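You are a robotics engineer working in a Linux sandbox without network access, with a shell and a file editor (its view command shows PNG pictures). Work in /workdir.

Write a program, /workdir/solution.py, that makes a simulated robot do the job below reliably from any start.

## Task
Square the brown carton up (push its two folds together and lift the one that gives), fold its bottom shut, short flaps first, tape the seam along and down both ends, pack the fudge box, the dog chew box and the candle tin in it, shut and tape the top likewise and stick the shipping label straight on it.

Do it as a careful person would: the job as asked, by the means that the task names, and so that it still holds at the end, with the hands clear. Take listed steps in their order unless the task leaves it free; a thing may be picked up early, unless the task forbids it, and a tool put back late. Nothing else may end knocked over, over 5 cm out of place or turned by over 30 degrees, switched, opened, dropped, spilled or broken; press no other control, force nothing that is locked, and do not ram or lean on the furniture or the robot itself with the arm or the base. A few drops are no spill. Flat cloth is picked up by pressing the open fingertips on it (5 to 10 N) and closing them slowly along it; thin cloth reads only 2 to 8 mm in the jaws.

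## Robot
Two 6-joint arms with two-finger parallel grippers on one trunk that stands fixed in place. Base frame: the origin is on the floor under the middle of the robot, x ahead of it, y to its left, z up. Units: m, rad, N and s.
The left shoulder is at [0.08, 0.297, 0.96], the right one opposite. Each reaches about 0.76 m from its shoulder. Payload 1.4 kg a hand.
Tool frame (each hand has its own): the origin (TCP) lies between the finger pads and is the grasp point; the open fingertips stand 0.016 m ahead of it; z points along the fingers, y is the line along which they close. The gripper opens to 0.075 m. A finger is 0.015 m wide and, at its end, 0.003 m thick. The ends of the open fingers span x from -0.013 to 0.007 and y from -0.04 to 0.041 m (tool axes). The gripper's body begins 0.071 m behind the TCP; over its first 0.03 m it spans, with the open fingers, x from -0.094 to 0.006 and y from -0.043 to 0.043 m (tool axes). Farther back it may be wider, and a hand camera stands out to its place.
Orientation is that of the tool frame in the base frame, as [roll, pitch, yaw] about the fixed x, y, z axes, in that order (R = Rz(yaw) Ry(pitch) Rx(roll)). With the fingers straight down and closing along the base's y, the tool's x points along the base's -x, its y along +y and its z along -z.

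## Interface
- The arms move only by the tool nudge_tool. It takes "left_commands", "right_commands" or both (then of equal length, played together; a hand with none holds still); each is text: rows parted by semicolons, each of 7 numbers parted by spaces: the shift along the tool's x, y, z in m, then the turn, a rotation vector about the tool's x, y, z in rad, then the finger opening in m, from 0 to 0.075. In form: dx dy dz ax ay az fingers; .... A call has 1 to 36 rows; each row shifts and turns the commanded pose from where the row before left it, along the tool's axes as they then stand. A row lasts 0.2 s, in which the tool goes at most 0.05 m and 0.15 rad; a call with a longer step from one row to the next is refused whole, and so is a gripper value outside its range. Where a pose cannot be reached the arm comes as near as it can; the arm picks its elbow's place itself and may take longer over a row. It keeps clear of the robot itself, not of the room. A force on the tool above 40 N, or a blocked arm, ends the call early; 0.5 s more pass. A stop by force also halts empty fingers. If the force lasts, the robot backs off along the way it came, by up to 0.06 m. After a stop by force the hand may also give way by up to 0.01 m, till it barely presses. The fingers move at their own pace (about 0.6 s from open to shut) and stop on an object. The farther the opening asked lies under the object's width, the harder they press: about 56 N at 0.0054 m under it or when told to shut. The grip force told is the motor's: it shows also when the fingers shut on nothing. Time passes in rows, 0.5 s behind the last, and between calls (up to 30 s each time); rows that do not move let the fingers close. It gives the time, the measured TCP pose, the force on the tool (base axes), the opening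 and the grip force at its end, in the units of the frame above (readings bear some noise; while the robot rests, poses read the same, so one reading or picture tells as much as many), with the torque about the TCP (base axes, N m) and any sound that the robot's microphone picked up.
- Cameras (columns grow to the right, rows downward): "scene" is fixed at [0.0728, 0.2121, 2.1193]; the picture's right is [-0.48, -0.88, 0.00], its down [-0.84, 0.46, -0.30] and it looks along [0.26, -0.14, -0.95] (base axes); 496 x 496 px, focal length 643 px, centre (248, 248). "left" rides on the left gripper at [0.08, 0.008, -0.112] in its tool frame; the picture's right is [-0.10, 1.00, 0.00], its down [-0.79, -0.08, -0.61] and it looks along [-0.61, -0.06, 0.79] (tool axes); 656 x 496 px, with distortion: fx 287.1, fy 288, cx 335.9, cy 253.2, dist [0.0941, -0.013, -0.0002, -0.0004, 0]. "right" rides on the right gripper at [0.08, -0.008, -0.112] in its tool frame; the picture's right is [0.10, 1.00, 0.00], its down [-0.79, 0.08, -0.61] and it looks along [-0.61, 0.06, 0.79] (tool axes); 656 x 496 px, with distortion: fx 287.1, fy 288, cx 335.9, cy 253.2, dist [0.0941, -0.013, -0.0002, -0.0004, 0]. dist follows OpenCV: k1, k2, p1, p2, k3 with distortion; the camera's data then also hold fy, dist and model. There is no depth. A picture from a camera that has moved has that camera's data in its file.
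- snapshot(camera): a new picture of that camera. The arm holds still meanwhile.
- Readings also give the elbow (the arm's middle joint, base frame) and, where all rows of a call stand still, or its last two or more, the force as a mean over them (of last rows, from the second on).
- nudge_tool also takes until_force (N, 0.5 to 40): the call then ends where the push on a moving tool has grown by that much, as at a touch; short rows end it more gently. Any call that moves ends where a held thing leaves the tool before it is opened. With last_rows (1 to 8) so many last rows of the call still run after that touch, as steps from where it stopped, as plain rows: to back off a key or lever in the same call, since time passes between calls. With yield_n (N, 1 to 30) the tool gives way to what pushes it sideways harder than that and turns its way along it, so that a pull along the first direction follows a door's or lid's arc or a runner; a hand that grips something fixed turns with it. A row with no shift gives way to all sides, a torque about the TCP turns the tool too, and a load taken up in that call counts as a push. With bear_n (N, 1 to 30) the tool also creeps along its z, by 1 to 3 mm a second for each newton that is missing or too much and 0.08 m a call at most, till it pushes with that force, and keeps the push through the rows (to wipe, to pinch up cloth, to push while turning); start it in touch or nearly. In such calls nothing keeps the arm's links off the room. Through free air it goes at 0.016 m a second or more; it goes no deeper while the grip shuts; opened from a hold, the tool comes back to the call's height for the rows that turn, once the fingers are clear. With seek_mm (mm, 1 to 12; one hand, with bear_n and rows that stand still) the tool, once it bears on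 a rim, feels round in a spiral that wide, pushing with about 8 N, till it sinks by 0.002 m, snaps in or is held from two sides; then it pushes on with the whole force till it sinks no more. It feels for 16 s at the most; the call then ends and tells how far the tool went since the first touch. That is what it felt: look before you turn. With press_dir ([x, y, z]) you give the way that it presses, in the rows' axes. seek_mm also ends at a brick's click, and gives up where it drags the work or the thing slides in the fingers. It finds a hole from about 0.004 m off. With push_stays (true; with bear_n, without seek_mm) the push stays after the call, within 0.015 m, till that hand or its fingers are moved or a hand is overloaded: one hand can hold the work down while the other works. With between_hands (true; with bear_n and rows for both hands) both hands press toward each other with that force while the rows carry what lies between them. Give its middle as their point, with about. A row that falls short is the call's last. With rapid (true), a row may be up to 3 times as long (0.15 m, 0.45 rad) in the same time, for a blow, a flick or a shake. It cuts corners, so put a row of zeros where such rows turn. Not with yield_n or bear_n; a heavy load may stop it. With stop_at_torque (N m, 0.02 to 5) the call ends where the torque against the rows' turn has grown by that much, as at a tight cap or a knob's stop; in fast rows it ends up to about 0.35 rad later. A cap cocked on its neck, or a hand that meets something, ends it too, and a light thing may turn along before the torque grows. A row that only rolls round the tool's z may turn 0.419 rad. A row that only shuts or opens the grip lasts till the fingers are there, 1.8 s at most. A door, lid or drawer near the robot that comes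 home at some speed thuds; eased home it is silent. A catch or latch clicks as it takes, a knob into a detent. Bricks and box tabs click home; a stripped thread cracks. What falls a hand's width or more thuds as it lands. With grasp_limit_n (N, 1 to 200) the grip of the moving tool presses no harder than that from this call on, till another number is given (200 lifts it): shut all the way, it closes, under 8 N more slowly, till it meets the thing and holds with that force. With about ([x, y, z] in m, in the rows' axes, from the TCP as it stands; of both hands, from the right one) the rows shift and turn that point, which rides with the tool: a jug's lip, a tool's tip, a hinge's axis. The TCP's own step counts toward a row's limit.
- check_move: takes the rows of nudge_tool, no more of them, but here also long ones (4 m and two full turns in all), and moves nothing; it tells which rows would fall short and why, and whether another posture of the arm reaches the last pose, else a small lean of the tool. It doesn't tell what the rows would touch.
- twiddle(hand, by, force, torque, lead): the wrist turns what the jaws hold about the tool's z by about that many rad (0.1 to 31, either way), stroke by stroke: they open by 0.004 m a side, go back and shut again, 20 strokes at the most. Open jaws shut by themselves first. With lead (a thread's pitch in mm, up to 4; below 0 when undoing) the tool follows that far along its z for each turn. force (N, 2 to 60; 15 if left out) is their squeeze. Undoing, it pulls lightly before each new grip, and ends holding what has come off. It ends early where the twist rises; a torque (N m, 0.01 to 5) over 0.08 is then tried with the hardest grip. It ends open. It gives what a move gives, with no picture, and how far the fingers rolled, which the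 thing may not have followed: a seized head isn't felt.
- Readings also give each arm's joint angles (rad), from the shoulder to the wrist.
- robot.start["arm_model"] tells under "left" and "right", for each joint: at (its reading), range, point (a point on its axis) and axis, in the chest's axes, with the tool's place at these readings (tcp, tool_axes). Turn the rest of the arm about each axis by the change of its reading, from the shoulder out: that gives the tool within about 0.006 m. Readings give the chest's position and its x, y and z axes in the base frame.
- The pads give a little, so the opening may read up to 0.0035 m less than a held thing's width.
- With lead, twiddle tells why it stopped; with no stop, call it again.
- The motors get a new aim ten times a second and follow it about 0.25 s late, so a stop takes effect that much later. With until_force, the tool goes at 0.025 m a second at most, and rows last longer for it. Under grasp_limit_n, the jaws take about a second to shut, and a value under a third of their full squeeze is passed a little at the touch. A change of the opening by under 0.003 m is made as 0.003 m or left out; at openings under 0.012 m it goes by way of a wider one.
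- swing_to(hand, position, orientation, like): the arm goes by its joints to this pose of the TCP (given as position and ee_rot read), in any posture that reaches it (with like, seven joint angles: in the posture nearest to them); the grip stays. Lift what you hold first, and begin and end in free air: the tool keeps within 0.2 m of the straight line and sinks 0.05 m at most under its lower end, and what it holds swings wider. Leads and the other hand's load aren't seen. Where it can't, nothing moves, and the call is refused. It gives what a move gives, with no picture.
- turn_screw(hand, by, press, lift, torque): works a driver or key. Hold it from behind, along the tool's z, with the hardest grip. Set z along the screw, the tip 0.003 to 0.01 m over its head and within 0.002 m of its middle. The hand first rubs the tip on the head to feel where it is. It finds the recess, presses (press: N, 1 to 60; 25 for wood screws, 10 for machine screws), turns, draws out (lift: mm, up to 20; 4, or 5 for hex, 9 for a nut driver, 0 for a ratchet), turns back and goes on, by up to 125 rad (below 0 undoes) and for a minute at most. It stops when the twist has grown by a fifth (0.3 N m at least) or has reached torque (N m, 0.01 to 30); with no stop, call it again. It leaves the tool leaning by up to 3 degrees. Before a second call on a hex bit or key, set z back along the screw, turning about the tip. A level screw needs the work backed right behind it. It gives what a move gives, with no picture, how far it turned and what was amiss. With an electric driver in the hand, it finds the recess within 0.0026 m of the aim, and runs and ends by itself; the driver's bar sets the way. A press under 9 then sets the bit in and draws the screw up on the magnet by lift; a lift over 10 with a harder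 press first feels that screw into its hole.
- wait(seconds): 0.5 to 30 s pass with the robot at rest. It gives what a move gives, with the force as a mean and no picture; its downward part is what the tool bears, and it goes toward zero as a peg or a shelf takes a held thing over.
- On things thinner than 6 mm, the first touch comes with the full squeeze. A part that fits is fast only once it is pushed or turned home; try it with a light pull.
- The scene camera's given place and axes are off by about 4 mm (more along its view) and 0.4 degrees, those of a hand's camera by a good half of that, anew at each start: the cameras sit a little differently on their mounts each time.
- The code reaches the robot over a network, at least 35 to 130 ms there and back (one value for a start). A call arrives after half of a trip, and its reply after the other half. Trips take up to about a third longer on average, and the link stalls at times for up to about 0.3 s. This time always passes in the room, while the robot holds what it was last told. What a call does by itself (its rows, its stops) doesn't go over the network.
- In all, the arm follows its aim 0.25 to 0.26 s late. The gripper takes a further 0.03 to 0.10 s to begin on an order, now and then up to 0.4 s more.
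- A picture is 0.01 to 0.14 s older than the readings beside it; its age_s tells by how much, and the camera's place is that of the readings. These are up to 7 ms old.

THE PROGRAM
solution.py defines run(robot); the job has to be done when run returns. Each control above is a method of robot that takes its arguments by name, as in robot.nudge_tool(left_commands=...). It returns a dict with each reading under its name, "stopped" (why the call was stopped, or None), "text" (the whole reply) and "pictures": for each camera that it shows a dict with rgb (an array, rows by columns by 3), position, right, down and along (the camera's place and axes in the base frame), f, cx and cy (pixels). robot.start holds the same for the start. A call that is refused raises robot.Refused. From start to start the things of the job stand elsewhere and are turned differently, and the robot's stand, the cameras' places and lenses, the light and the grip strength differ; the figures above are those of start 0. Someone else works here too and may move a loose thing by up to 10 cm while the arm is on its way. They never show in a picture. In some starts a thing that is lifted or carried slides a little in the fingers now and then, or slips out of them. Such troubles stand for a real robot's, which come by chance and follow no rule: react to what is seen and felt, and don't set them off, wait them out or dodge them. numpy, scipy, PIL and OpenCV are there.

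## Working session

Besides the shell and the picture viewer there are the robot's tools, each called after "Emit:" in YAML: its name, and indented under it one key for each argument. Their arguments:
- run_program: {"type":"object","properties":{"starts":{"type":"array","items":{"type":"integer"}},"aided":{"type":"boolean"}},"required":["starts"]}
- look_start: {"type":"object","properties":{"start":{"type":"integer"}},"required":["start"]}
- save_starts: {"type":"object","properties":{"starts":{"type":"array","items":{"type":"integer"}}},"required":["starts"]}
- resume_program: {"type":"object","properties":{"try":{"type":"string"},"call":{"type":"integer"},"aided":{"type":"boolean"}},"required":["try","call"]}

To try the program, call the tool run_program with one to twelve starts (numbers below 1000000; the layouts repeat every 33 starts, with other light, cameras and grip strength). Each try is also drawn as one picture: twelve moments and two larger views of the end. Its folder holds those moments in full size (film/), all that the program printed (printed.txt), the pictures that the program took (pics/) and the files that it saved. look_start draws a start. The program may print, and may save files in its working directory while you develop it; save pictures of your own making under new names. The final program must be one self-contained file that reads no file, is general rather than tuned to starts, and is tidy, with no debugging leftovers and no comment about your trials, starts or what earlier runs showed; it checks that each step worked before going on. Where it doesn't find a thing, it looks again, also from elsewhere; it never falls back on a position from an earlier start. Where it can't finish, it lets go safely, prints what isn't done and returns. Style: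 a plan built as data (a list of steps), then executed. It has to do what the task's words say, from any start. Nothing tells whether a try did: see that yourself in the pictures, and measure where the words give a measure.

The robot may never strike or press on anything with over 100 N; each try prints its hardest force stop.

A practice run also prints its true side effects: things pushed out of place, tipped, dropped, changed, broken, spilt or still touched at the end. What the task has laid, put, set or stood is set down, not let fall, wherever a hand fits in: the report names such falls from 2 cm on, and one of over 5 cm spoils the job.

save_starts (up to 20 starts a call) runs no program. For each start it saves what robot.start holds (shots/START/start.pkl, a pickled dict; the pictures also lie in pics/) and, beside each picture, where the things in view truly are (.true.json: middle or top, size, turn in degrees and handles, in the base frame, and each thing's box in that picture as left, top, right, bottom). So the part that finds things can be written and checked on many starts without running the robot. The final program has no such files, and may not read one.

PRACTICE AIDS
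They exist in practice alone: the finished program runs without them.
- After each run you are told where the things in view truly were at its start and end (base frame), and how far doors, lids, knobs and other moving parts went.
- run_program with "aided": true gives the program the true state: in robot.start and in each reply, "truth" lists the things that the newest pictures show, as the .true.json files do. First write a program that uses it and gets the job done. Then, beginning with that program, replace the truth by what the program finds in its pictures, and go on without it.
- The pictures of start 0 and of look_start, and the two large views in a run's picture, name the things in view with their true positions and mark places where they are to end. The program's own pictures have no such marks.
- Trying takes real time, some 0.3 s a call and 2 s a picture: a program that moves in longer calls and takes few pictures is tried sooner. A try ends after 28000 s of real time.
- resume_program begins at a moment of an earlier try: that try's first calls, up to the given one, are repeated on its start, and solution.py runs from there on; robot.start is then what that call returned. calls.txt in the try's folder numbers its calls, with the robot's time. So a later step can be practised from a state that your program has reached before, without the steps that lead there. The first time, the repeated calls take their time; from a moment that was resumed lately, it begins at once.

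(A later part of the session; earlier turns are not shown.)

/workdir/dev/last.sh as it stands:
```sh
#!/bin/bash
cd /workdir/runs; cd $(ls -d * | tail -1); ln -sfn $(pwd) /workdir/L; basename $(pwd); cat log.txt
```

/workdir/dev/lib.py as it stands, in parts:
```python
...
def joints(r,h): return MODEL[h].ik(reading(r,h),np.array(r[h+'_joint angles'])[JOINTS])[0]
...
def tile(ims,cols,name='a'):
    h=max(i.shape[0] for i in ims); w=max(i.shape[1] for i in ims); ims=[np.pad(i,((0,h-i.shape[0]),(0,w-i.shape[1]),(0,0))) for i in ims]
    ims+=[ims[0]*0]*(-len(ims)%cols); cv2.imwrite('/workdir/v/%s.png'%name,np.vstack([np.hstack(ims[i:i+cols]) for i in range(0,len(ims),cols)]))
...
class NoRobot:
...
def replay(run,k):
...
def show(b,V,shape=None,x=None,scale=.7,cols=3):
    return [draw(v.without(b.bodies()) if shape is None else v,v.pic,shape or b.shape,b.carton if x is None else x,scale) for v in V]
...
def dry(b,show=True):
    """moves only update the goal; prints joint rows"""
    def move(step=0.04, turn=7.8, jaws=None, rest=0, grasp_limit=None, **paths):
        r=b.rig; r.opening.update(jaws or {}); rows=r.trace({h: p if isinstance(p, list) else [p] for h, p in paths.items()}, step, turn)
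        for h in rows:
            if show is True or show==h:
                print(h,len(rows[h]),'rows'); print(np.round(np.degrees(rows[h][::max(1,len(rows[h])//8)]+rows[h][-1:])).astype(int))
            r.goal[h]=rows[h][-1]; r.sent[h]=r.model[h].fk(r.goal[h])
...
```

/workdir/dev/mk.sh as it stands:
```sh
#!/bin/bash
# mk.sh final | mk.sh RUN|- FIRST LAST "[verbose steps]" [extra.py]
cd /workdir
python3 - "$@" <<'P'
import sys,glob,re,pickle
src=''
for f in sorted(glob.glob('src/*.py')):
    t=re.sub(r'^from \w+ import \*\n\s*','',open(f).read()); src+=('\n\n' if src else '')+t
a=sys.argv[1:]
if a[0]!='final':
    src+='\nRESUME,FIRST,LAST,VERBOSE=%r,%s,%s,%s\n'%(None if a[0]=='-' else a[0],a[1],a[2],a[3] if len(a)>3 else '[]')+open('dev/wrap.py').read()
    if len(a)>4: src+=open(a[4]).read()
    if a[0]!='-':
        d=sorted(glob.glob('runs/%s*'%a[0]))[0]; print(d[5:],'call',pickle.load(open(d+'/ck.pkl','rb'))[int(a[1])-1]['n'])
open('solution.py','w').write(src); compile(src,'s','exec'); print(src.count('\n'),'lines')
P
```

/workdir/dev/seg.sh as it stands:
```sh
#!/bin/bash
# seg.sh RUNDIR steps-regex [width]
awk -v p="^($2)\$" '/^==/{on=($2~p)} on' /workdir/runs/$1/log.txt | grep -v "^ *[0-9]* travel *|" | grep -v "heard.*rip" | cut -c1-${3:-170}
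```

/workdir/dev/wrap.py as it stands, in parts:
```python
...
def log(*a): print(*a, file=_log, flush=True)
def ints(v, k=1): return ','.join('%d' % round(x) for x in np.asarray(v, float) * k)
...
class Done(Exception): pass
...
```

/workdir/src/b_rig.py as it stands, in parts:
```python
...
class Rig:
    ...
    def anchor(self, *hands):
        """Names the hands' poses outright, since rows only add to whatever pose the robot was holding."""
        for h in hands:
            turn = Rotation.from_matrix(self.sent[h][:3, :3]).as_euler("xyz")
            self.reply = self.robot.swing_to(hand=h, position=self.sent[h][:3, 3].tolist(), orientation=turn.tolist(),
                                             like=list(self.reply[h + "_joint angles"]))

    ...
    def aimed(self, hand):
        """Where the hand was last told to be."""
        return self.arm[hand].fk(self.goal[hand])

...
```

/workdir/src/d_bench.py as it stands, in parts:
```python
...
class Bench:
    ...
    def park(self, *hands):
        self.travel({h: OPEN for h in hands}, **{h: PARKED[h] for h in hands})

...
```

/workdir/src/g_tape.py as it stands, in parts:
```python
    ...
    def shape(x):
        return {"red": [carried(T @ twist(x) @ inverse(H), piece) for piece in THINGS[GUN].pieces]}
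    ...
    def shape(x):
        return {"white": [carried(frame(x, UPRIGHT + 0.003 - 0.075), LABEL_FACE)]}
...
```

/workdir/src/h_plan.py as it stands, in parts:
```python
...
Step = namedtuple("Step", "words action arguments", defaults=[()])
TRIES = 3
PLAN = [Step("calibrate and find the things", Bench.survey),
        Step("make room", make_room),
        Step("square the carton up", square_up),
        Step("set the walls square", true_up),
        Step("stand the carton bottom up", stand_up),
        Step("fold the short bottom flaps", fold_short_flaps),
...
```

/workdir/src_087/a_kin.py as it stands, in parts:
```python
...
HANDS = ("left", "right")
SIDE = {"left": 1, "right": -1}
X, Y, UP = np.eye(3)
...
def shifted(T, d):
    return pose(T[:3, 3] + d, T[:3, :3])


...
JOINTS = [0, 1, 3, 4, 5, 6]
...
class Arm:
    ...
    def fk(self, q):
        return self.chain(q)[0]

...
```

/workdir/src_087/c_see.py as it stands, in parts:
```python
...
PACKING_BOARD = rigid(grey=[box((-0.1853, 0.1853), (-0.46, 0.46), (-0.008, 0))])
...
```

```bash
cd /workdir; dev/seg.sh 093_start14 "9" 200 | cut -c1-200 | head -50; grep -h "take_gun" runs/093_*/log.txt runs/089_*/log.txt
```

```text
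== 9 tape the bottom
  #16 tap 430,-516,10 s0.97 d0.4 err 1,-3,0
   131 pick |r e1,-1,3 w55 z765
   132 pick G[439,-517,777 y10 t0] |r e0,0,3 w22 z765
   133 carry G[423,-517,784 y36 t2] |r e-6,1,-8 w22 z774
   134 set_do G[429,-519,777 y36 t0] |r e0,0,4 w22 z764
   135 set_do |r e-1,0,4 w55 z764
   136 set_do |r e-2,1,-4 w55 z843
  #17 tap 420,-518,36 s0.98 d0.4 err 1,-2,0
  carry tape gun 420,-517,36
   139 hold_s |l e1,0,-4 w75 z1008
   140 hold_s bb=66 fb=66 lb=88 rb=88 |l e10,-10,25 w75 z962
   141 hold_s C[388,-183,884 y-35 t90] bb=90 fb=90 lb=90 rb=90 |l e26,-28,64 w54 z937
  #18 carton 430,-111,55,90,85,95,89,90 s0.48 d0.3 err 2,0,0,0,-5,4,-1,0
   147 travel C[389,-184,884 y-35 t90] |r e0,1,4 w55 z832
  #19 tap 420,-519,36 s0.72 d0.3 err 1,-3,0
   149 pick |r e0,1,3 w55 z756
   150 pick G[430,-520,777 y36 t0] |r e0,1,2 w22 z755
   151 take_g G[422,-523,903 y36 t4] |r e-9,-1,-18 w22 z885
   152 take_g G[487,-405,1065 y123 t90] |r e-3,-2,-28 w22 z1121
  take_gun -1,1,-4,3,-29,11 s0.83
   155 tape_s true(-3,-158,-52 th-22) mine(0,-170,-37 th-19) |r e2,-4,-24 w22 z1072
   156 tape_s true(5,-139,-41 th-19) mine(2,-136,-38 th-20) |r e28,-26,-20 w22 z1071
   157 tape_s true(5,-139,-27 th-18) mine(3,-136,-23 th-19) |r e28,-25,-19 w22 z1086
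   158 tape_s true(7,-138,-19 th-18) mine(5,-136,-14 th-18) |r e31,-25,-24 w22 z1097
   159 tape_s true(5,-140,-9 th-16) mine(4,-136,-4 th-17) |r e31,-26,-24 w22 z1109
   160 tape_s true(6,-132,7 th-16) mine(5,-127,11 th-17) |r e28,-22,-19 w22 z1123
   161 tape_s true(4,-73,19 th-25) mine(-3,-74,24 th-25) |r e8,-4,-29 w22 z1121
   162 tape_s true(1,-87,14 th-3) mine(-2,-90,14 th-3) |r e-8,3,-4 w22 z1141
   163 tape_s true(1,-57,14 th6) mine(0,-55,14 th6) |r e0,-2,-1 w22 z1145
   164 tape_s true(1,-56,13 th6) mine(0,-55,14 th6) |l e0,-1,-2 w55 z975
   165 tape_s true(0,-54,13 th5) mine(-1,-55,14 th6) |l e26,-32,71 w0 z938
   166 tape_s true(1,83,14 th38) mine(2,85,14 th37) |l e26,-33,71 w0 z938 |r e1,-1,3 w22 z1123
   167 tape_s true(-1,106,15 th45) mine(-1,111,14 th43) |l e26,-33,71 w0 z938 |r e2,-2,1 w22 z1111
   168 tape_s true(-1,142,-2 th53) mine(-4,145,-2 th51) |l e26,-33,71 w0 z938 |r e-4,1,-22 w22 z1079
   169 tape_s true(0,135,-7 th54) mine(-2,132,-7 th53) |l e27,-37,74 w0 z938 |r e-18,19,-14 w22 z1071
   170 tape_s true(1,135,-18 th53) mine(-1,132,-18 th53) |l e27,-37,74 w0 z938 |r e-18,19,-11 w22 z1061
   171 tape_s true(2,134,-38 th53) mine(-1,132,-38 th52) |l e27,-37,74 w0 z938 |r e-18,19,-10 w22 z1041
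   heard 172 snap
   172 tape_s C[390,-184,884 y-35 t90] true(1,136,-43 th38) mine(0,132,-41 th37) |l e25,-36,73 w0 z938 |r e-19,16,-22 w22 z1068
   173 tape_s C[389,-184,884 y-35 t90] true(-5,173,49 th11) mine(-8,170,55 th11) |l e21,-34,71 w0 z938 |r e-5,-1,-37 w22 z1186
   174 tape_s true(7,-178,13 th-8) mine(8,-201,62 th-2) |l e21,-34,71 w0 z938 |r e-1,-2,-16 w22 z1192
   175 tape_s true(10,-184,31 th-5) mine(6,-196,51 th-4) |l e0,-1,-6 w0 z992
   176 travel G[504,-406,1121 y-11 t95] |r e-8,2,-24 w22 z1123
   177 put_ba G[438,-514,903 y37 t1] |r e-12,-2,-16 w22 z882
   178 travel G[440,-515,805 y36 t1] |r e-13,-2,-13 w22 z785
   179 set_do G[440,-516,777 y36 t0] |r e0,-2,7 w22 z755
   180 set_do |r e0,-1,5 w55 z753
   181 set_do |r e-2,2,-3 w55 z831
  #20 tap 431,-516,36 s0.80 d0.3 err 1,-3,0
  take_gun -3,1,-4,3,-30,5 s0.67
  take_gun -1,1,-4,4,-24,8 s0.74
  take_gun 0,0,-1,3,-12,4 s0.73
  take_gun 0,1,0,3,-12,5 s0.70
  take_gun -1,1,-4,3,-29,11 s0.83
  take_gun -1,1,-4,3,-39,11 s0.79
  take_gun -1,2,-5,4,-47,11 s0.79
  take_gun 1,0,-4,2,-19,5 s0.80
  take_gun -1,0,-5,3,-29,10 s0.78
  take_gun 2,1,2,3,1,7 s0.90
  take_gun 1,1,1,3,-9,5 s0.88
  take_gun 1,0,0,2,-20,5 s0.75
  take_gun 0,0,-1,2,-27,4 s0.74
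  take_gun -1,0,0,1,-28,4 s0.73
  take_gun -3,0,-5,3,-50,-1 s0.68
  take_gun 1,0,-1,2,-16,4 s0.64
  take_gun 0,1,-1,3,-12,0 s0.78
  take_gun 0,1,1,3,-7,3 s0.80
```

```bash
cd /workdir; cat src/c_see.py
```

```text
from b_rig import *


# ---------------------------------------------------------------- pictures

TINTS = {"tan": (0.19, 0.29, 0.12, 2.6), "pink": (0.42, -0.12, 0.16, 2.0), "yellow": (0.15, 0.85, 0.15, 1.7),
         "teal": (-0.40, 0.02, 0.14, 2.0), "red": (0.85, 0.07, 0.2, 2.0)}
FINGER = np.array([[0.002, 0, 0.017], [-0.004, 0.002, 0.017], [0.002, 0.016, -0.058],
                   [-0.06, 0, -0.06], [-0.06, 0.016, -0.07]])
PALM = box((-0.094, 0.006), (-0.043, 0.043), (-0.101, -0.071))
CAMERA = box((0.0, 0.096), (-0.016, 0.016), (-0.128, -0.1))


def hand_pieces(T, width):
    """The fingers, the gripper's body and its camera as convex pieces."""
    fingers = [(FINGER + Y * width / 2) * [1, side, 1] for side in (1, -1)]
    return [carried(T, piece) for piece in fingers + [PALM, CAMERA]]


def link_pieces(arm, q):
    """The arm from the shoulder to the gripper as convex pieces."""
    T, points, _ = arm.chain(q)
    ends = [*points[1:], carried(T, [-0.044, 0, -0.11])]
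    ball = np.vstack([0.034 * box(*[(-1, 1)] * 3), 0.055 * np.eye(3), -0.055 * np.eye(3)])
    return [np.vstack([a + ball, b + ball]) for a, b in zip(ends, ends[1:])]


class View:
    """A picture freed of lens distortion, kept as lightness and two colour ratios."""

    def __init__(self, picture, grey=None):
        R = np.column_stack([picture["right"], picture["down"], picture["along"]])
        self.place = pose(picture["position"], Rotation.from_matrix(R).as_matrix())
        self.K = np.array([[picture["f"], 0, picture["cx"] - 0.5],
                           [0, picture.get("fy", picture["f"]), picture["cy"] - 0.5], [0, 0, 1]])
        dist = np.array(picture.get("dist", np.zeros(5)))
        rgb = cv2.undistort(cv2.GaussianBlur(picture["rgb"].astype(np.float32), (0, 0), 0.6), self.K, dist)
        self.free = (cv2.undistort(np.ones(rgb.shape[:2], np.float32), self.K, dist) > 0.99).astype(np.uint8)
        self.glare = rgb[..., 0] > 243
        r, g, b = np.log(rgb + 10).transpose(2, 0, 1)
        self.light, tint = (r + g + b) / 3, np.dstack([r - g, g - b])
        if grey is None:
            grey, bright = np.array([0, 0.06]), tint[(self.light > 4.5) & (self.light < 5.45)]
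            for radius in (0.15, 0.08, 0.05):
                grey = np.median(bright[np.linalg.norm(bright - grey, axis=1) < radius], axis=0)
        self.grey, self.tint, self.maps = grey, tint - grey.astype(np.float32), {}

    def project(self, points):
        Q = (points - self.place[:3, 3]) @ self.place[:3, :3] @ self.K.T
        return np.clip(Q[..., :2] / np.maximum(Q[..., 2:], 0.01), -4000, 4000)

    def cover(self, pieces):
        """The pixels that these convex pieces cover."""
        mask = np.zeros_like(self.free)
        for piece in pieces:
            cv2.fillConvexPoly(mask, cv2.convexHull((self.project(piece) * 8).astype(np.int32)), 1, shift=3)
        return mask

    def without(self, pieces, before=None):
        """The same view with these pieces left out, or those of them that are nearer than a point."""
        eye, view = self.place[:3, 3], copy.copy(self)
        depth = np.inf if before is None else np.linalg.norm(before - eye)
        pieces = [p for p in pieces
                  if ((p - eye) @ self.place[:3, 2]).min() > 0.015 and np.linalg.norm(p.mean(0) - eye) < depth]
        view.free = self.free & (1 - cv2.dilate(self.cover(pieces), np.ones((9, 9), np.uint8)))
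        return view

    def like(self, colour):
        """From 1 where a pixel has this colour to -1 where it has not."""
        if colour not in self.maps:
            if colour == "grey":
                score = -self.like("tan")
            elif colour == "brown":
                smooth = cv2.GaussianBlur(self.tint, (0, 0), 0.9)
                unlike_wood = np.maximum(smooth @ np.float32([59, -32]), 12 * smooth[..., 1] - 5)
                glaring = np.where(self.glare, 16 * smooth[..., 1] - 1.5, -1)
                score = np.maximum(np.minimum(self.like("tan"), unlike_wood), glaring)
            elif colour == "white":
                score = np.minimum((self.light - np.percentile(self.light, 99.8) + 0.2) * 6,
                                   (0.22 - np.linalg.norm(self.tint, axis=2)) * 10)
            else:
                a, b, leeway, most = TINTS[colour]
                size = np.hypot(a, b)
                share = self.tint @ np.float32([a, b]) / size ** 2
                off = np.abs(self.tint @ np.float32([-b, a])) / size
                score = np.minimum(np.minimum(2 * share - 1, 2 * (most - share)), 3 * (1 - off / leeway))
            self.maps[colour] = np.clip(score, -1, 1).astype(np.float32)
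        return self.maps[colour]

    def read(self, image, pixels):
        return cv2.remap(image, pixels.astype(np.float32), None, cv2.INTER_LINEAR)

    def share(self, colour, points):
        """How many of these points are in sight, and which share of them has the colour."""
        pixels = self.project(points)[None]
        seen = self.read(self.free, pixels) > 0
        return seen.sum(), (self.read(self.like(colour), pixels)[seen] > 0).sum() / max(seen.sum(), 1)


# ---------------------------------------------------------------- fitting shapes to pictures
# A shape maps its parameters (x, y, heading and more) to convex pieces, listed by their colour.

def scan(views, shape, height, band, centre, reach, headings):
    """The place and heading at which the shape's outline from above best fits the views."""
    cell = 0.004
    extent = max(np.abs(p[:, :2]).max() for pieces in shape([0, 0, 45]).values() for p in pieces) * 1.42 + band
    half, span = int(extent / cell), int(reach / cell)
    line = np.arange(-half - span, half + span + 1) * cell
    grid = np.dstack([*np.meshgrid(centre[0] + line, centre[1] + line), np.full((len(line),) * 2, BOARD + height)])
    pixels = [v.project(grid) for v in views]
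    maps = {c: sum(v.read(v.like(c) * v.free, p) for v, p in zip(views, pixels)) for c in shape([0, 0, 0])}
    disc = cv2.getStructuringElement(cv2.MORPH_ELLIPSE, (2 * int(band / cell) + 1,) * 2)
    found = []
    for heading in headings:
        score = 0
        for colour, pieces in shape([0, 0, heading]).items():
            mask = np.zeros((2 * half + 1,) * 2, np.float32)
            for piece in pieces:
                cv2.fillConvexPoly(mask, cv2.convexHull(np.round(piece[:, :2] / cell + half).astype(np.int32)), 1)
            inner, outer = mask - cv2.erode(mask, disc), cv2.dilate(mask, disc) - mask
            score = score + cv2.matchTemplate(maps[colour], inner / inner.sum() - outer / outer.sum(), cv2.TM_CCORR)
        _, best, _, (i, j) = cv2.minMaxLoc(score)
        found.append((best, centre[0] + (i - span) * cell, centre[1] + (j - span) * cell, heading))
    return np.array(max(found)[1:])


def climb(views, shape, x, steps):
    """Varies the parameters by these steps, and then finer ones, till the shape covers its colours best."""
    maps = [{c: v.like(c) * v.free for c in shape(x)} for v in views]

    def score(x):
        return sum(np.sum(m[c], where=v.cover(pieces).view(bool))
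                   for c, pieces in shape(x).items() for v, m in zip(views, maps))
    best = score(x)
    for scale in (1, 0.5, 0.25, 0.125):
        for _ in range(12):
            start = x
            for d in np.diag(steps)[np.nonzero(steps)] * scale:
                best, x = max([(best, x), (score(x + d), x + d), (score(x - d), x - d)], key=lambda s: s[0])
            if x is start:
                break
    return x


def edges(view, colour, pieces, reach):
    """Points along the pieces' silhouette with their normals, and how far out the colour really ends."""
    pixels, rows, first = view.project(np.vstack(pieces)), [], 0
    for piece in pieces:
        hull = first + cv2.convexHull(pixels[first:first + len(piece)].astype(np.float32), returnPoints=False).ravel()
        for a, b in zip(hull, np.roll(hull, -1)):
            count = int(np.linalg.norm(pixels[b] - pixels[a]) / 4) + 1
            rows += [(a, b, (k + 0.5) / count) for k in range(count)]
        first += len(piece)
    a, b, k = np.array(rows).T
    mix = np.zeros((len(rows), len(pixels)))
    mix[np.arange(len(rows)), a.astype(int)] += 1 - k
    mix[np.arange(len(rows)), b.astype(int)] += k
    along = pixels[b.astype(int)] - pixels[a.astype(int)]
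    normal = along[:, ::-1] * [1, -1] / (np.linalg.norm(along, axis=1, keepdims=True) + 1e-9)
    offsets = np.arange(-reach - 2, reach + 2.1, 0.5)
    line = (mix @ pixels)[:, None] + normal[:, None] * offsets[:, None]
    beyond = view.read(view.cover(pieces), (mix @ pixels + 2.5 * normal)[None])[0] == 0
    free = view.read(view.free, line) > 0
    profile = view.read(view.like(colour), line)
    windows = np.lib.stride_tricks.sliding_window_view(profile, 10, axis=1)
    contrast = windows[..., 0] - windows[..., 9]
    where = offsets[:-9] + 0.5 * ((windows.sum(-1) - 10 * windows[..., 9]) / np.maximum(contrast, 0.1) - 0.5)
    contrast = contrast * (free[:, :-9] & free[:, 9:] & (windows[..., 4] > 0) & (windows[..., 5] <= 0))
    pick = np.arange(len(rows)), np.argmax(np.minimum(contrast, 1) * np.exp(-(offsets[4:-5] / reach) ** 2), axis=1)
    keep = beyond & free[:, len(offsets) // 2]
    return mix[keep], normal[keep], where[pick][keep], (contrast[pick] > 0.8)[keep]


Fit = namedtuple("Fit", "x information support")


def refine(views, shape, x, spread, reaches=(10, 6, 4, 3, 3), mean=None):
    """Draws the shape's silhouette onto the colour edges; spread is how far each parameter may stray."""
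    mean, spread = x if mean is None else mean, np.array(spread, float)
    for reach in reaches:
        shapes = [shape(x + d) for d in np.vstack([0 * spread, np.diag(spread) * 1e-3])]
        J, offsets, hits = [], [], []
        for view, colour in itertools.product(views, shapes[0]):
            mix, normal, offset, hit = edges(view, colour, shapes[0][colour], reach)
            pixels = np.array([view.project(np.vstack(s[colour])) for s in shapes])
            J.append(((mix @ (pixels[1:] - pixels[0])) * normal).sum(-1).T * 1e3)
            offsets.append(offset * hit)
            hits.append(hit)
        J, offsets, hits = np.vstack(J), np.concatenate(offsets), np.concatenate(hits)
        step = np.zeros(len(x))
        for _ in range(5):
            weight = 0.3 * hits / (1 + ((offsets - J @ step) / (0.35 * reach)) ** 2) ** 2
            H = J.T @ (J * weight[:, None])
            step = np.linalg.solve(H + np.eye(len(x)), J.T @ (weight * offsets) - (x - mean) / spread)
        x = x + step * spread
    support = np.sum(hits & (np.abs(offsets - J @ step) < 1.5)) / max(len(hits), 20)
    return Fit(x, H / np.outer(spread, spread), support)


def doubt(fit):
    """How unsure the fit's place on the board is."""
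    return np.sqrt(np.trace(np.linalg.inv(fit.information + 1e-3 * np.eye(len(fit.x)))[:2, :2]))


# ---------------------------------------------------------------- the things

def frame(x, height=0.0):
    return pose([x[0], x[1], BOARD + height], rot(UP, x[2]))


def rigid(**parts):
    """The shape of a thing that only shifts and turns on the board."""
    return lambda x: {colour: [carried(frame(x), p) for p in pieces] for colour, pieces in parts.items()}


def sheet(y0, y1, half, z0, z1):
    return np.array([[-half, y0, z0], [half, y0, z0], [-half, y1, z1], [half, y1, z1]])


def flap_axes(outward, angle):
    """The directions along and out of a flap that is folded inward by this angle from upright."""
    return UP * cos(angle) - outward * sin(angle), outward * cos(angle) + UP * sin(angle)


# The carton's own y runs along its seams to the left. Its fourth parameter is the angle between its walls.
HALF_WIDTH, HALF_LENGTH, FLAP = 0.0875, 0.1225, 0.085
INVERTED, UPRIGHT = 0.187, 0.1045
PACKING_BOARD = rigid(grey=[box((-0.1853, 0.1853), (-0.46, 0.46), (-0.008, 0))])
FLAT = rigid(brown=[sheet(0.2023, 0.035, 0.1337, 0.007, 0.0125), sheet(0.035, -0.2033, 0.1372, 0.0125, 0.0125),
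                    sheet(0.2023, -0.032, 0.1363, 0.002, 0.002), sheet(-0.038, -0.2033, 0.1325, 0.002, 0.008),
                    sheet(0.2055, -0.206, 0.05, 0.006, 0.011)])


def lying(x):
    """The squared carton on its side."""
    under = sheet(-HALF_LENGTH, HALF_LENGTH, 0.136, 0, 0)
    return rigid(brown=[np.vstack([under, under + 2 * HALF_WIDTH * np.array([0, -cos(x[3]), sin(x[3])])])])(x)


class Standing(namedtuple("Standing", "hinge")):
    """The carton on end; x[4:] are the angles of the left, near, right and far flaps."""

    def __call__(self, x):
        across, along = HALF_WIDTH * np.array([sin(x[3]), -cos(x[3]), 0]), HALF_LENGTH * Y
        foot = np.array([along + across, along - across, -along - across, across - along])
        rim = foot + UP * self.hinge
        flaps = [np.array([p, q] * 2) + np.outer([0, 0, FLAP, FLAP], flap_axes(unit(np.cross(q - p, UP)), angle)[0])
                 for p, q, angle in zip(rim, np.roll(rim, -1, axis=0), x[4:])]
        return rigid(brown=[np.vstack([foot, rim + UP * 0.001])] + flaps)(x)


FUDGE, CHEWS, TIN, GUN, LABEL = "fudge box", "dog chew box", "candle tin", "tape gun", "shipping label"
Thing = namedtuple("Thing", "colour pieces level headings body")
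FUDGE_BODY = [box((-0.055, 0.055), (-0.026, 0.026), (0, 0.036))]
CHEWS_BODY = [box((-0.05, 0.05), (-0.0275, 0.0275), (0, 0.04))]
HANDLE = box((-0.152, -0.024), (-0.0275, -0.0065), (0.014, 0.044))
LABEL_FACE = box((-0.057, 0.057), (-0.038, 0.038), [0.075])
THINGS = {
    FUDGE: Thing("pink", FUDGE_BODY, 0.022, range(0, 180, 10), FUDGE_BODY),
    CHEWS: Thing("yellow", CHEWS_BODY, 0.024, range(0, 180, 10), CHEWS_BODY),
    TIN: Thing("teal", [drum(0, 0, 0.023, [0.04])], 0.04, [0], [drum(0, 0, 0.0275, (0, 0.04))]),
    GUN: Thing("red", [HANDLE, drum(0.037, 0.01, 0.036, [0.053])], 0.044, range(0, 360, 8),
               [HANDLE, drum(0.037, 0.01, 0.055, (0, 0.055)), box((0.06, 0.154), (-0.063, 0.0), (0, 0.058))]),
    LABEL: Thing("white", [LABEL_FACE], 0.075, range(-40, 41, 8),
                 [LABEL_FACE, box((-0.034, 0.085), (-0.06, 0.06), (0, 0.075))])}


def body(name, x):
    return [carried(frame(x), piece) for piece in THINGS[name].body]


# ---------------------------------------------------------------- calibration

ARM_SPREAD = np.r_[0.02, 0.015, 0.015, 0.05, 0.05, 0.05, [0.008] * 3, [0.009] * 3, 0.002, 0.002, 0.005, [0.004] * 3]
SCENE_SPREAD = np.array([0.004, 0.004, 0.012, 0.007, 0.007, 0.007])
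Sighting = namedtuple("Sighting", "camera place joints fit")


def resect(view, carton, board, turn):
    """Fits the camera's displacement and the board's place to a view of the flat carton."""
    def shape(x, with_board=True):
        T = view.place @ inverse(twist(x[:6])) @ inverse(view.place)
        parts = {**FLAT(carton), **(PACKING_BOARD(x[6:]) if with_board else {})}
        return {colour: [carried(T, p) for p in pieces] for colour, pieces in parts.items()}
    start, spread = np.r_[np.zeros(6), board], [0.02] * 3 + [0.1] * 3 + [0.004, 0.004, 0.5]
    x = climb([view], lambda x: shape(x, False), start, np.r_[0, 0, 0, [turn] * 3, 0, 0, 0])
    x = refine([view], lambda x: shape(x, False), x, spread, (16, 12, 8, 5), start).x
    return refine([view], shape, x, spread, (8, 5, 3, 3), start)


class Calibration:
    """The errors of the arms' readings and of the cameras' mounts, as found from sightings of the flat carton."""

    def __init__(self, model):
        self.model, self.arm = model, dict(model)
        self.mount = {camera: np.eye(4) for camera in (*HANDS, "scene")}

    def place(self, camera, given, joints):
        """Where a camera truly is."""
        if camera != "scene":
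            given = self.arm[camera].fk(joints) @ inverse(self.model[camera].fk(joints)) @ given
        return given @ self.mount[camera]

    def solve(self, sightings, carton, board):
        """Gives the true places of the carton and the board, and how badly each sighting fits."""
        spread = np.r_[ARM_SPREAD, ARM_SPREAD, SCENE_SPREAD, 0.03, 0.03, 3, 0.01, 0.01, 1]
        floor = np.diag(np.r_[[0.0005] * 3, [0.001] * 3, 0.0005, 0.0005, 0.05] ** 2)
        roots = []
        for s in sightings:
            values, vectors = np.linalg.eigh(s.fit.information @ np.linalg.inv(np.eye(9) + floor @ s.fit.information))
            roots.append(np.sqrt(np.maximum(values, 0))[:, None] * vectors.T)

        def errors(z):
            p = z * spread
            for hand, a in zip(HANDS, (p[:18], p[18:36])):
                self.arm[hand], self.mount[hand] = self.model[hand].corrected(a[:6], a[6:12]), twist(a[12:])
            self.mount["scene"] = twist(p[36:42])
            back = frame(carton) @ inverse(frame(carton + p[42:45]))
            seen = [untwist(inverse(s.place) @ back @ self.place(s.camera, s.place, s.joints)) for s in sightings]
            return np.array([root @ (np.r_[d, board + p[45:]] - s.fit.x) for root, d, s in zip(roots, seen, sightings)])
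        z = least_squares(lambda z: np.r_[errors(z).ravel(), z], np.zeros(len(spread)),
                          loss="soft_l1", f_scale=2.5, max_nfev=25).x
        misfit, p = np.linalg.norm(errors(z), axis=1), z * spread
        B = frame(carton + p[42:45]) @ inverse(frame(carton)) @ frame(board + p[45:])
        return carton + p[42:45], np.r_[B[:2, 3], heading_of(B[:3, 0])], misfit
```

```bash
cd /workdir; cat > dev/t54.py <<'P'
from lib import *
b,V,L=replay('093_start14',48); dry(b,'right'); r=b.rig
print(b.board, np.degrees(r.goal['right']), r.aimed('right')[:3,3]*1000, r.aimed('left')[:3,3]*1000, np.degrees(L['views'][0]['joints']['right']))
T=r.aimed('right'); r.move(step=.015,right=[T,shifted(T,.04*(UP-T[:3,2]))])
for k in range(35,48,2):
    b,V,L=replay('093_start14',k); print(k,L['views'][0]['cam'],np.degrees(b.rig.goal['right']),np.degrees(L['views'][0]['joints']['right']), b.rig.aimed('right')[:3,3]*1000)
P
cd dev; python3 t54.py; sed -n '335,347p' ../runs/093_start14/calls.txt; ls ../runs/093_start14/film
```

```text
[ 0.4 -0.1 -0.1] [-16.   52.1  29.1  86.9  89.2 -30.8] [ 503.9 -442.2  971.1] [ 280.  440. 1080.] [-16.1  51.9  30.6  75.7  89.1 -30.9]
right 7 rows
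[[-16  52  29  87  89 -31]
 [-16  50  29  87  89 -31]
 [-16  49  29  87  89 -31]
 [-16  47  29  87  89 -31]
 [-16  45  29  87  90 -31]
 [-16  44  28  87  90 -31]
 [-16  42  28  87  90 -31]
 [-16  42  28  87  90 -31]]
35 right [-29.7  38.   54.2  80.7  88.4 -44.4] [-29.6  37.7  54.6  80.4  88.3 -44.6] [ 413.7 -522.3  971.2]
37 left [-38.8  -9.8  89.   76.4  75.5 -34.1] [-38.6  -9.5  88.9  76.3  75.5 -34.4] [ 280. -440. 1080.]
39 right [30.3 11.6 91.5 68.5 91.8 15.5] [30.2 11.3 92.  68.1 92.  15.5] [ 324.  -142.3  971.2]
41 right [-25.3   9.1  94.9  68.8  88.5 -40. ] [-25.3   8.9  94.9  68.7  88.7 -40. ] [ 324.  -442.3  971.2]
43 left [-38.8  -9.8  89.   76.4  75.5 -34.1] [-38.6  -9.6  89.4  76.2  75.7 -34.2] [ 280. -440. 1080.]
45 right [19.7 53.9 25.1 86.9 91.1  5. ] [19.7 51.7 26.5 75.9 91.2  5. ] [ 503.9 -142.3  971.1]
47 right [-16.   52.1  29.1  86.9  89.2 -30.8] [-16.1  51.9  30.6  75.7  89.1 -30.9] [ 503.9 -442.2  971.1]
335 676.7 s nudge_tool
336 680.1 s nudge_tool
337 680.1 s snapshot
338 680.4 s snapshot
339 682.0 s nudge_tool
340 684.8 s nudge_tool
341 684.9 s snapshot
342 685.1 s snapshot
343 687.6 s nudge_tool
344 689.1 s nudge_tool
345 690.5 s nudge_tool
346 694.1 s nudge_tool
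347 694.1 s snapshot
00_0s.png
01_51s.png
02_136s.png
03_206s.png
04_284s.png
05_489s.png
06_569s.png
07_651s.png
08_673s.png
09_702s.png
10_736s.png
11_745s.png
```

View /workdir/runs/093_start14/film.png

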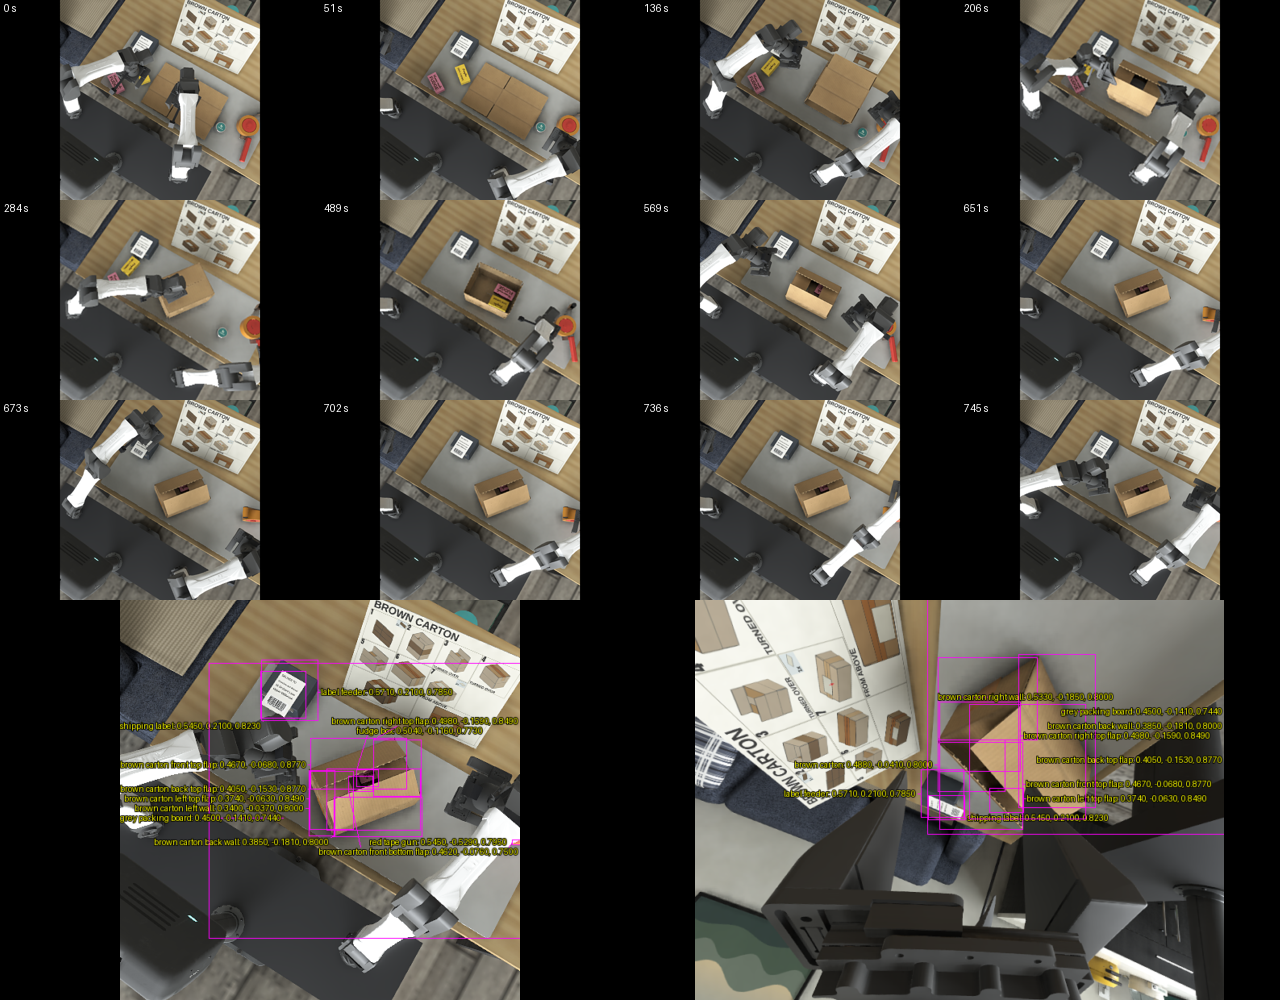

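```bash
cd /workdir; cat > /tmp/x.py <<'P'
def exp(bench):
    rig=bench.rig; bench.park(*HANDS); rig.anchor(*HANDS)
    for base in ([-16,52,29,0,89,-31],[-16,20,72,0,89,-31],[13,41,29,0,51,-73],[-30,52,29,0,89,-110]):
        for j5 in (60,74,78,82,85,86.8):
            q=np.radians(np.array(base,float)); q[3]=np.radians(j5)
            if j5==60: q[1]-=0.2
            try: rig.move(rest=3,right=rig.arm['right'].fk(q))
            except Trouble: pass
            r=rig.reply
            log(ints(np.degrees(rig.goal['right'])),'|',ints(np.degrees(np.array(r['right_joint angles'])[JOINTS])),'|',ints(np.degrees(rig.joints('right'))),'F',ints(r['right_contact_force']),'M',ints(r['right_moment'],10),[ (k,str(v)[:90]) for k,v in r.items() if 'reach' in k])
        q=np.radians(np.array(base,float)); q[3]=1; q[1]-=.2
        try: rig.move(right=rig.arm['right'].fk(q))
        except Trouble: pass
        rig.anchor('right')
PLAN[0] = Step('x', exp); TRIES = 1
def let_go(b): raise Done()
P
dev/mk.sh - 0 0 "[]" /tmp/x.py
```

```text
1809 lines
```

Emit:
run_program:
  starts: [14]
  aided: true

```text
start 14: the program ran to its end; ended at 58 s after 35 calls; force stops 0; side effects: none; picture: runs/095_start14/film.png
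truly, at the start (base frame, m): brown carton middle [0.425, -0.055, 0.75], turned -90.0 degrees; fudge box middle [0.307, 0.233, 0.766], turned -120.0 degrees; brown carton inside top [0.38, -0.055, 0.836], turned -90.0 degrees; dog chew box middle [0.426, 0.133, 0.768], turned -128.0 degrees; candle tin middle [0.391, -0.38, 0.768], turned -90.0 degrees; shipping label middle [0.545, 0.21, 0.823], turned -90.0 degrees; brown carton left bottom flap middle [0.335, -0.02, 0.757], turned to 0.0 degrees (shut 90.0, open 0.0); brown carton back bottom flap middle [0.331, -0.225, 0.76], turned to 0.0 degrees (shut 90.0, open 0.0); brown carton front bottom flap middle [0.331, -0.055, 0.75], turned to 0.0 degrees (shut 90.0, open 0.0); brown carton left wall middle [0.425, -0.02, 0.757], turned to 2.0 degrees (shut 90.0, open 0.0); brown carton back wall middle [0.425, -0.225, 0.76], turned to 178.0 degrees (shut 90.0, open 0.0); grey packing board middle [0.45, -0.14, 0.744], turned -90.0 degrees; brown carton left top flap middle [0.515, -0.02, 0.757], turned to 0.0 degrees (shut 90.0, open 0.0); label feeder middle [0.571, 0.21, 0.785], turned -90.0 degrees; brown carton back top flap middle [0.519, -0.225, 0.76], turned to 0.0 degrees (shut 90.0, open 0.0); brown carton front top flap middle [0.519, -0.055, 0.75], turned to 0.0 degrees (shut 90.0, open 0.0)
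truly, at the end (base frame, m): brown carton middle [0.425, -0.055, 0.75], turned -90.0 degrees; fudge box middle [0.307, 0.233, 0.766], turned -120.0 degrees; brown carton inside top [0.38, -0.055, 0.836], turned -90.0 degrees; dog chew box middle [0.426, 0.133, 0.768], turned -128.0 degrees; candle tin middle [0.391, -0.38, 0.768], turned -90.0 degrees; shipping label middle [0.545, 0.21, 0.823], turned -90.0 degrees; red tape gun middle [0.439, -0.516, 0.777], turned 10.0 degrees
truly, parts that move: brown carton left bottom flap turns from 90 (shut) to 0 (open) degrees: 0 at the start, 0 to 0 on the way, 0 at the end; brown carton back bottom flap turns from 90 (shut) to 0 (open) degrees: 0 at the start, 0 to 0 on the way, 0 at the end; brown carton front bottom flap turns from 90 (shut) to 0 (open) degrees: 0 at the start, 0 to 0 on the way, 0 at the end; brown carton left wall turns from 90 (shut) to 0 (open) degrees: 2 at the start, 2 to 2 on the way, 2 at the end; brown carton back wall turns from 90 (shut) to 0 (open) degrees: 178 at the start, 178 to 178 on the way, 178 at the end; brown carton left top flap turns from 90 (shut) to 0 (open) degrees: 0 at the start, 0 to 0 on the way, 0 at the end; brown carton back top flap turns from 90 (shut) to 0 (open) degrees: 0 at the start, 0 to 0 on the way, 0 at the end; brown carton front top flap turns from 90 (shut) to 0 (open) degrees: 0 at the start, 0 to 0 on the way, 0 at the end
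```

```bash
cd /workdir; dev/last.sh | cut -c1-220
```

```text
095_start14
== 0 x
-16,41,29,60,89,-31 | -16,39,32,58,89,-31 | -16,39,33,58,89,-31 F -4,1,-5 M 0,-1,0 []
-16,52,29,74,89,-31 | -16,50,32,72,89,-31 | -16,51,32,72,89,-31 F -5,2,-3 M 0,-1,0 []
-16,52,29,78,89,-31 | -16,51,31,75,89,-31 | -16,51,30,76,89,-31 F -3,0,-1 M 0,-1,0 []
-16,52,29,82,89,-31 | -16,52,29,76,89,-31 | -16,52,29,76,89,-31 F 3,-1,0 M -1,-4,0 []
-16,52,29,85,89,-31 | -16,52,30,75,89,-31 | -16,52,29,76,89,-31 F -4,1,-3 M -2,-6,0 []
-16,52,29,87,89,-31 | -16,52,30,75,89,-31 | -16,52,29,75,89,-31 F -7,3,-6 M -2,-8,0 []
-16,9,72,60,89,-31 | -16,9,71,61,89,-31 | -16,9,71,61,89,-31 F 4,-2,4 M 0,0,0 []
-16,20,72,74,89,-31 | -16,20,72,74,89,-31 | -16,20,72,74,89,-31 F -1,0,0 M 0,0,0 []
-16,20,72,78,89,-31 | -16,20,72,78,89,-31 | -16,20,72,78,89,-31 F -1,1,0 M 0,0,0 []
-16,20,72,82,89,-31 | -16,20,72,82,89,-31 | -16,20,72,82,89,-31 F 0,0,0 M 0,0,0 []
-16,20,72,85,89,-31 | -16,20,72,85,89,-31 | -16,20,72,85,89,-31 F -2,0,0 M 0,0,0 []
-16,20,72,87,89,-31 | -16,20,72,85,89,-31 | -16,20,72,85,89,-31 F 1,0,0 M 0,-1,0 []
13,30,29,60,51,-73 | 13,30,28,60,51,-73 | 13,30,29,60,51,-73 F -5,-2,-4 M 0,-1,0 []
13,41,29,74,51,-73 | 13,41,29,74,51,-73 | 13,41,28,74,51,-73 F -5,-1,-3 M 0,0,0 []
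13,41,29,78,51,-73 | 13,41,28,76,51,-73 | 13,42,28,76,51,-73 F 0,0,0 M 0,-2,0 []
13,41,29,82,51,-73 | 13,42,28,76,51,-73 | 13,42,27,76,51,-73 F 4,1,1 M 1,-4,0 []
13,41,29,85,51,-73 | 13,41,30,77,51,-73 | 13,41,29,78,51,-73 F 3,2,0 M 1,-4,0 []
13,41,29,87,51,-73 | 13,41,30,78,51,-73 | 13,41,29,78,51,-73 F 3,0,0 M 1,-6,0 []
-30,41,29,60,89,-110 | -30,41,28,61,89,-110 | -30,41,27,61,89,-110 F -2,0,-1 M 0,0,0 []
-30,52,29,74,89,-110 | -30,52,30,74,89,-110 | -30,51,30,74,89,-110 F -5,3,-3 M 0,0,0 []
-30,52,29,78,89,-110 | -30,52,28,76,89,-110 | -30,53,28,76,89,-110 F 2,-1,1 M -1,-1,0 []
-30,52,29,82,89,-110 | -30,53,28,76,89,-110 | -30,53,28,76,89,-110 F 2,-2,0 M -2,-4,0 []
-30,52,29,85,89,-110 | -30,52,29,76,89,-110 | -30,52,29,76,89,-110 F -2,1,-2 M -3,-6,0 []
-30,52,29,87,89,-110 | -30,52,30,76,89,-110 | -30,52,30,76,89,-110 F -4,2,-4 M -4,-6,0 []
   35 END t58 cpu0 C[425,-55,750 y-90 t0] G[439,-516,777 y10 t0] L[545,210,823 y-90 t0] Fu[307,233,766 y-120 t0] Do[426,133,768 y-128 t0] Ti[391,-380,768 y-90 t0] bb=0 fb=0 lb=0 bt=0 ft=0 lt=0
```

```bash
cd /workdir/dev; cat > t54.py <<'P'
from lib import *
ims=[]
for k in (45,47,41):
    b,V,L=replay('093_start14',k); b.carton[[5,7]]=53
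    ims+=show(b,V,lambda x:{**b.shape(b.carton),**PACKING_BOARD(b.board)},b.carton,.8)
tile(ims,3)
P
python3 t54.py
```

```text
(no output)
```

View /workdir/v/a.png

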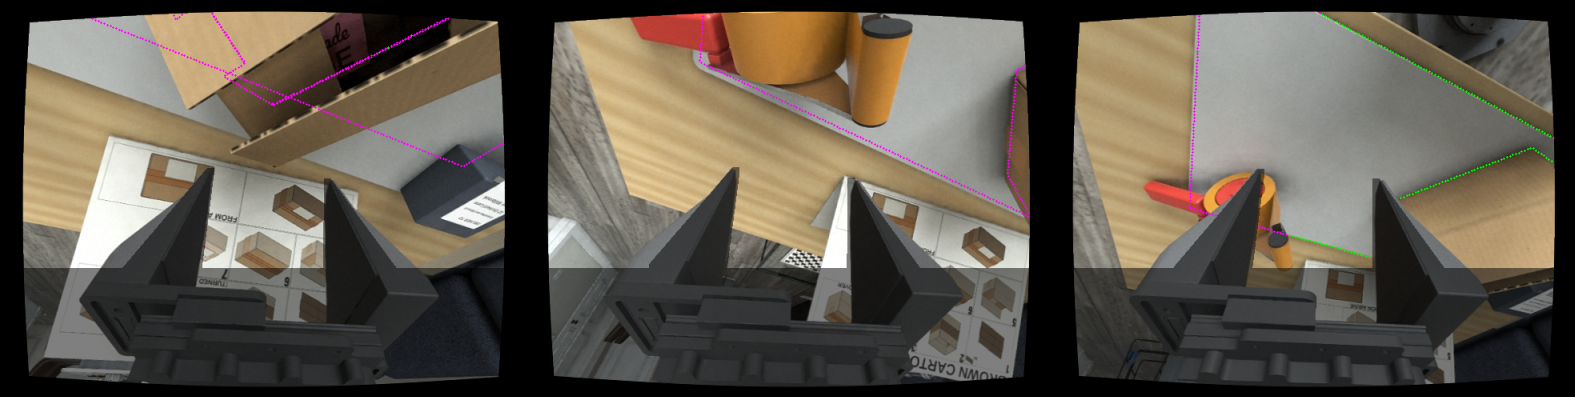

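```bash
cd /workdir; cat > /tmp/x.py <<'P'
def exp(bench):
    rig=bench.rig; bench.park(*HANDS); rig.anchor(*HANDS)
    for sh,el in ((0,100),(0,85),(10,72),(-10,72),(15,60),(20,50),(0,50),(30,40),(40,29),(20,29),(50,20),(50,10)):
        for j5 in (65,86.8):
            q={h:np.radians([SIDE[h]*20.,sh,el,j5,90,0]) for h in HANDS}
            try: rig.move(rest=3,**{h:rig.arm[h].fk(q[h]) for h in HANDS})
            except Trouble: rig.anchor(*HANDS)
        r=rig.reply
        log(sh,el,*['| '+ints(np.degrees(np.array(r[h+'_joint angles'])[[1,3,4]]))+' F'+ints(r[h+'_contact_force'])+' M'+ints(r[h+'_moment'],10) for h in HANDS])
PLAN[0] = Step('x', exp); TRIES = 1
def let_go(b): raise Done()
P
dev/mk.sh - 0 0 "[]" /tmp/x.py
```

```text
1804 lines
```

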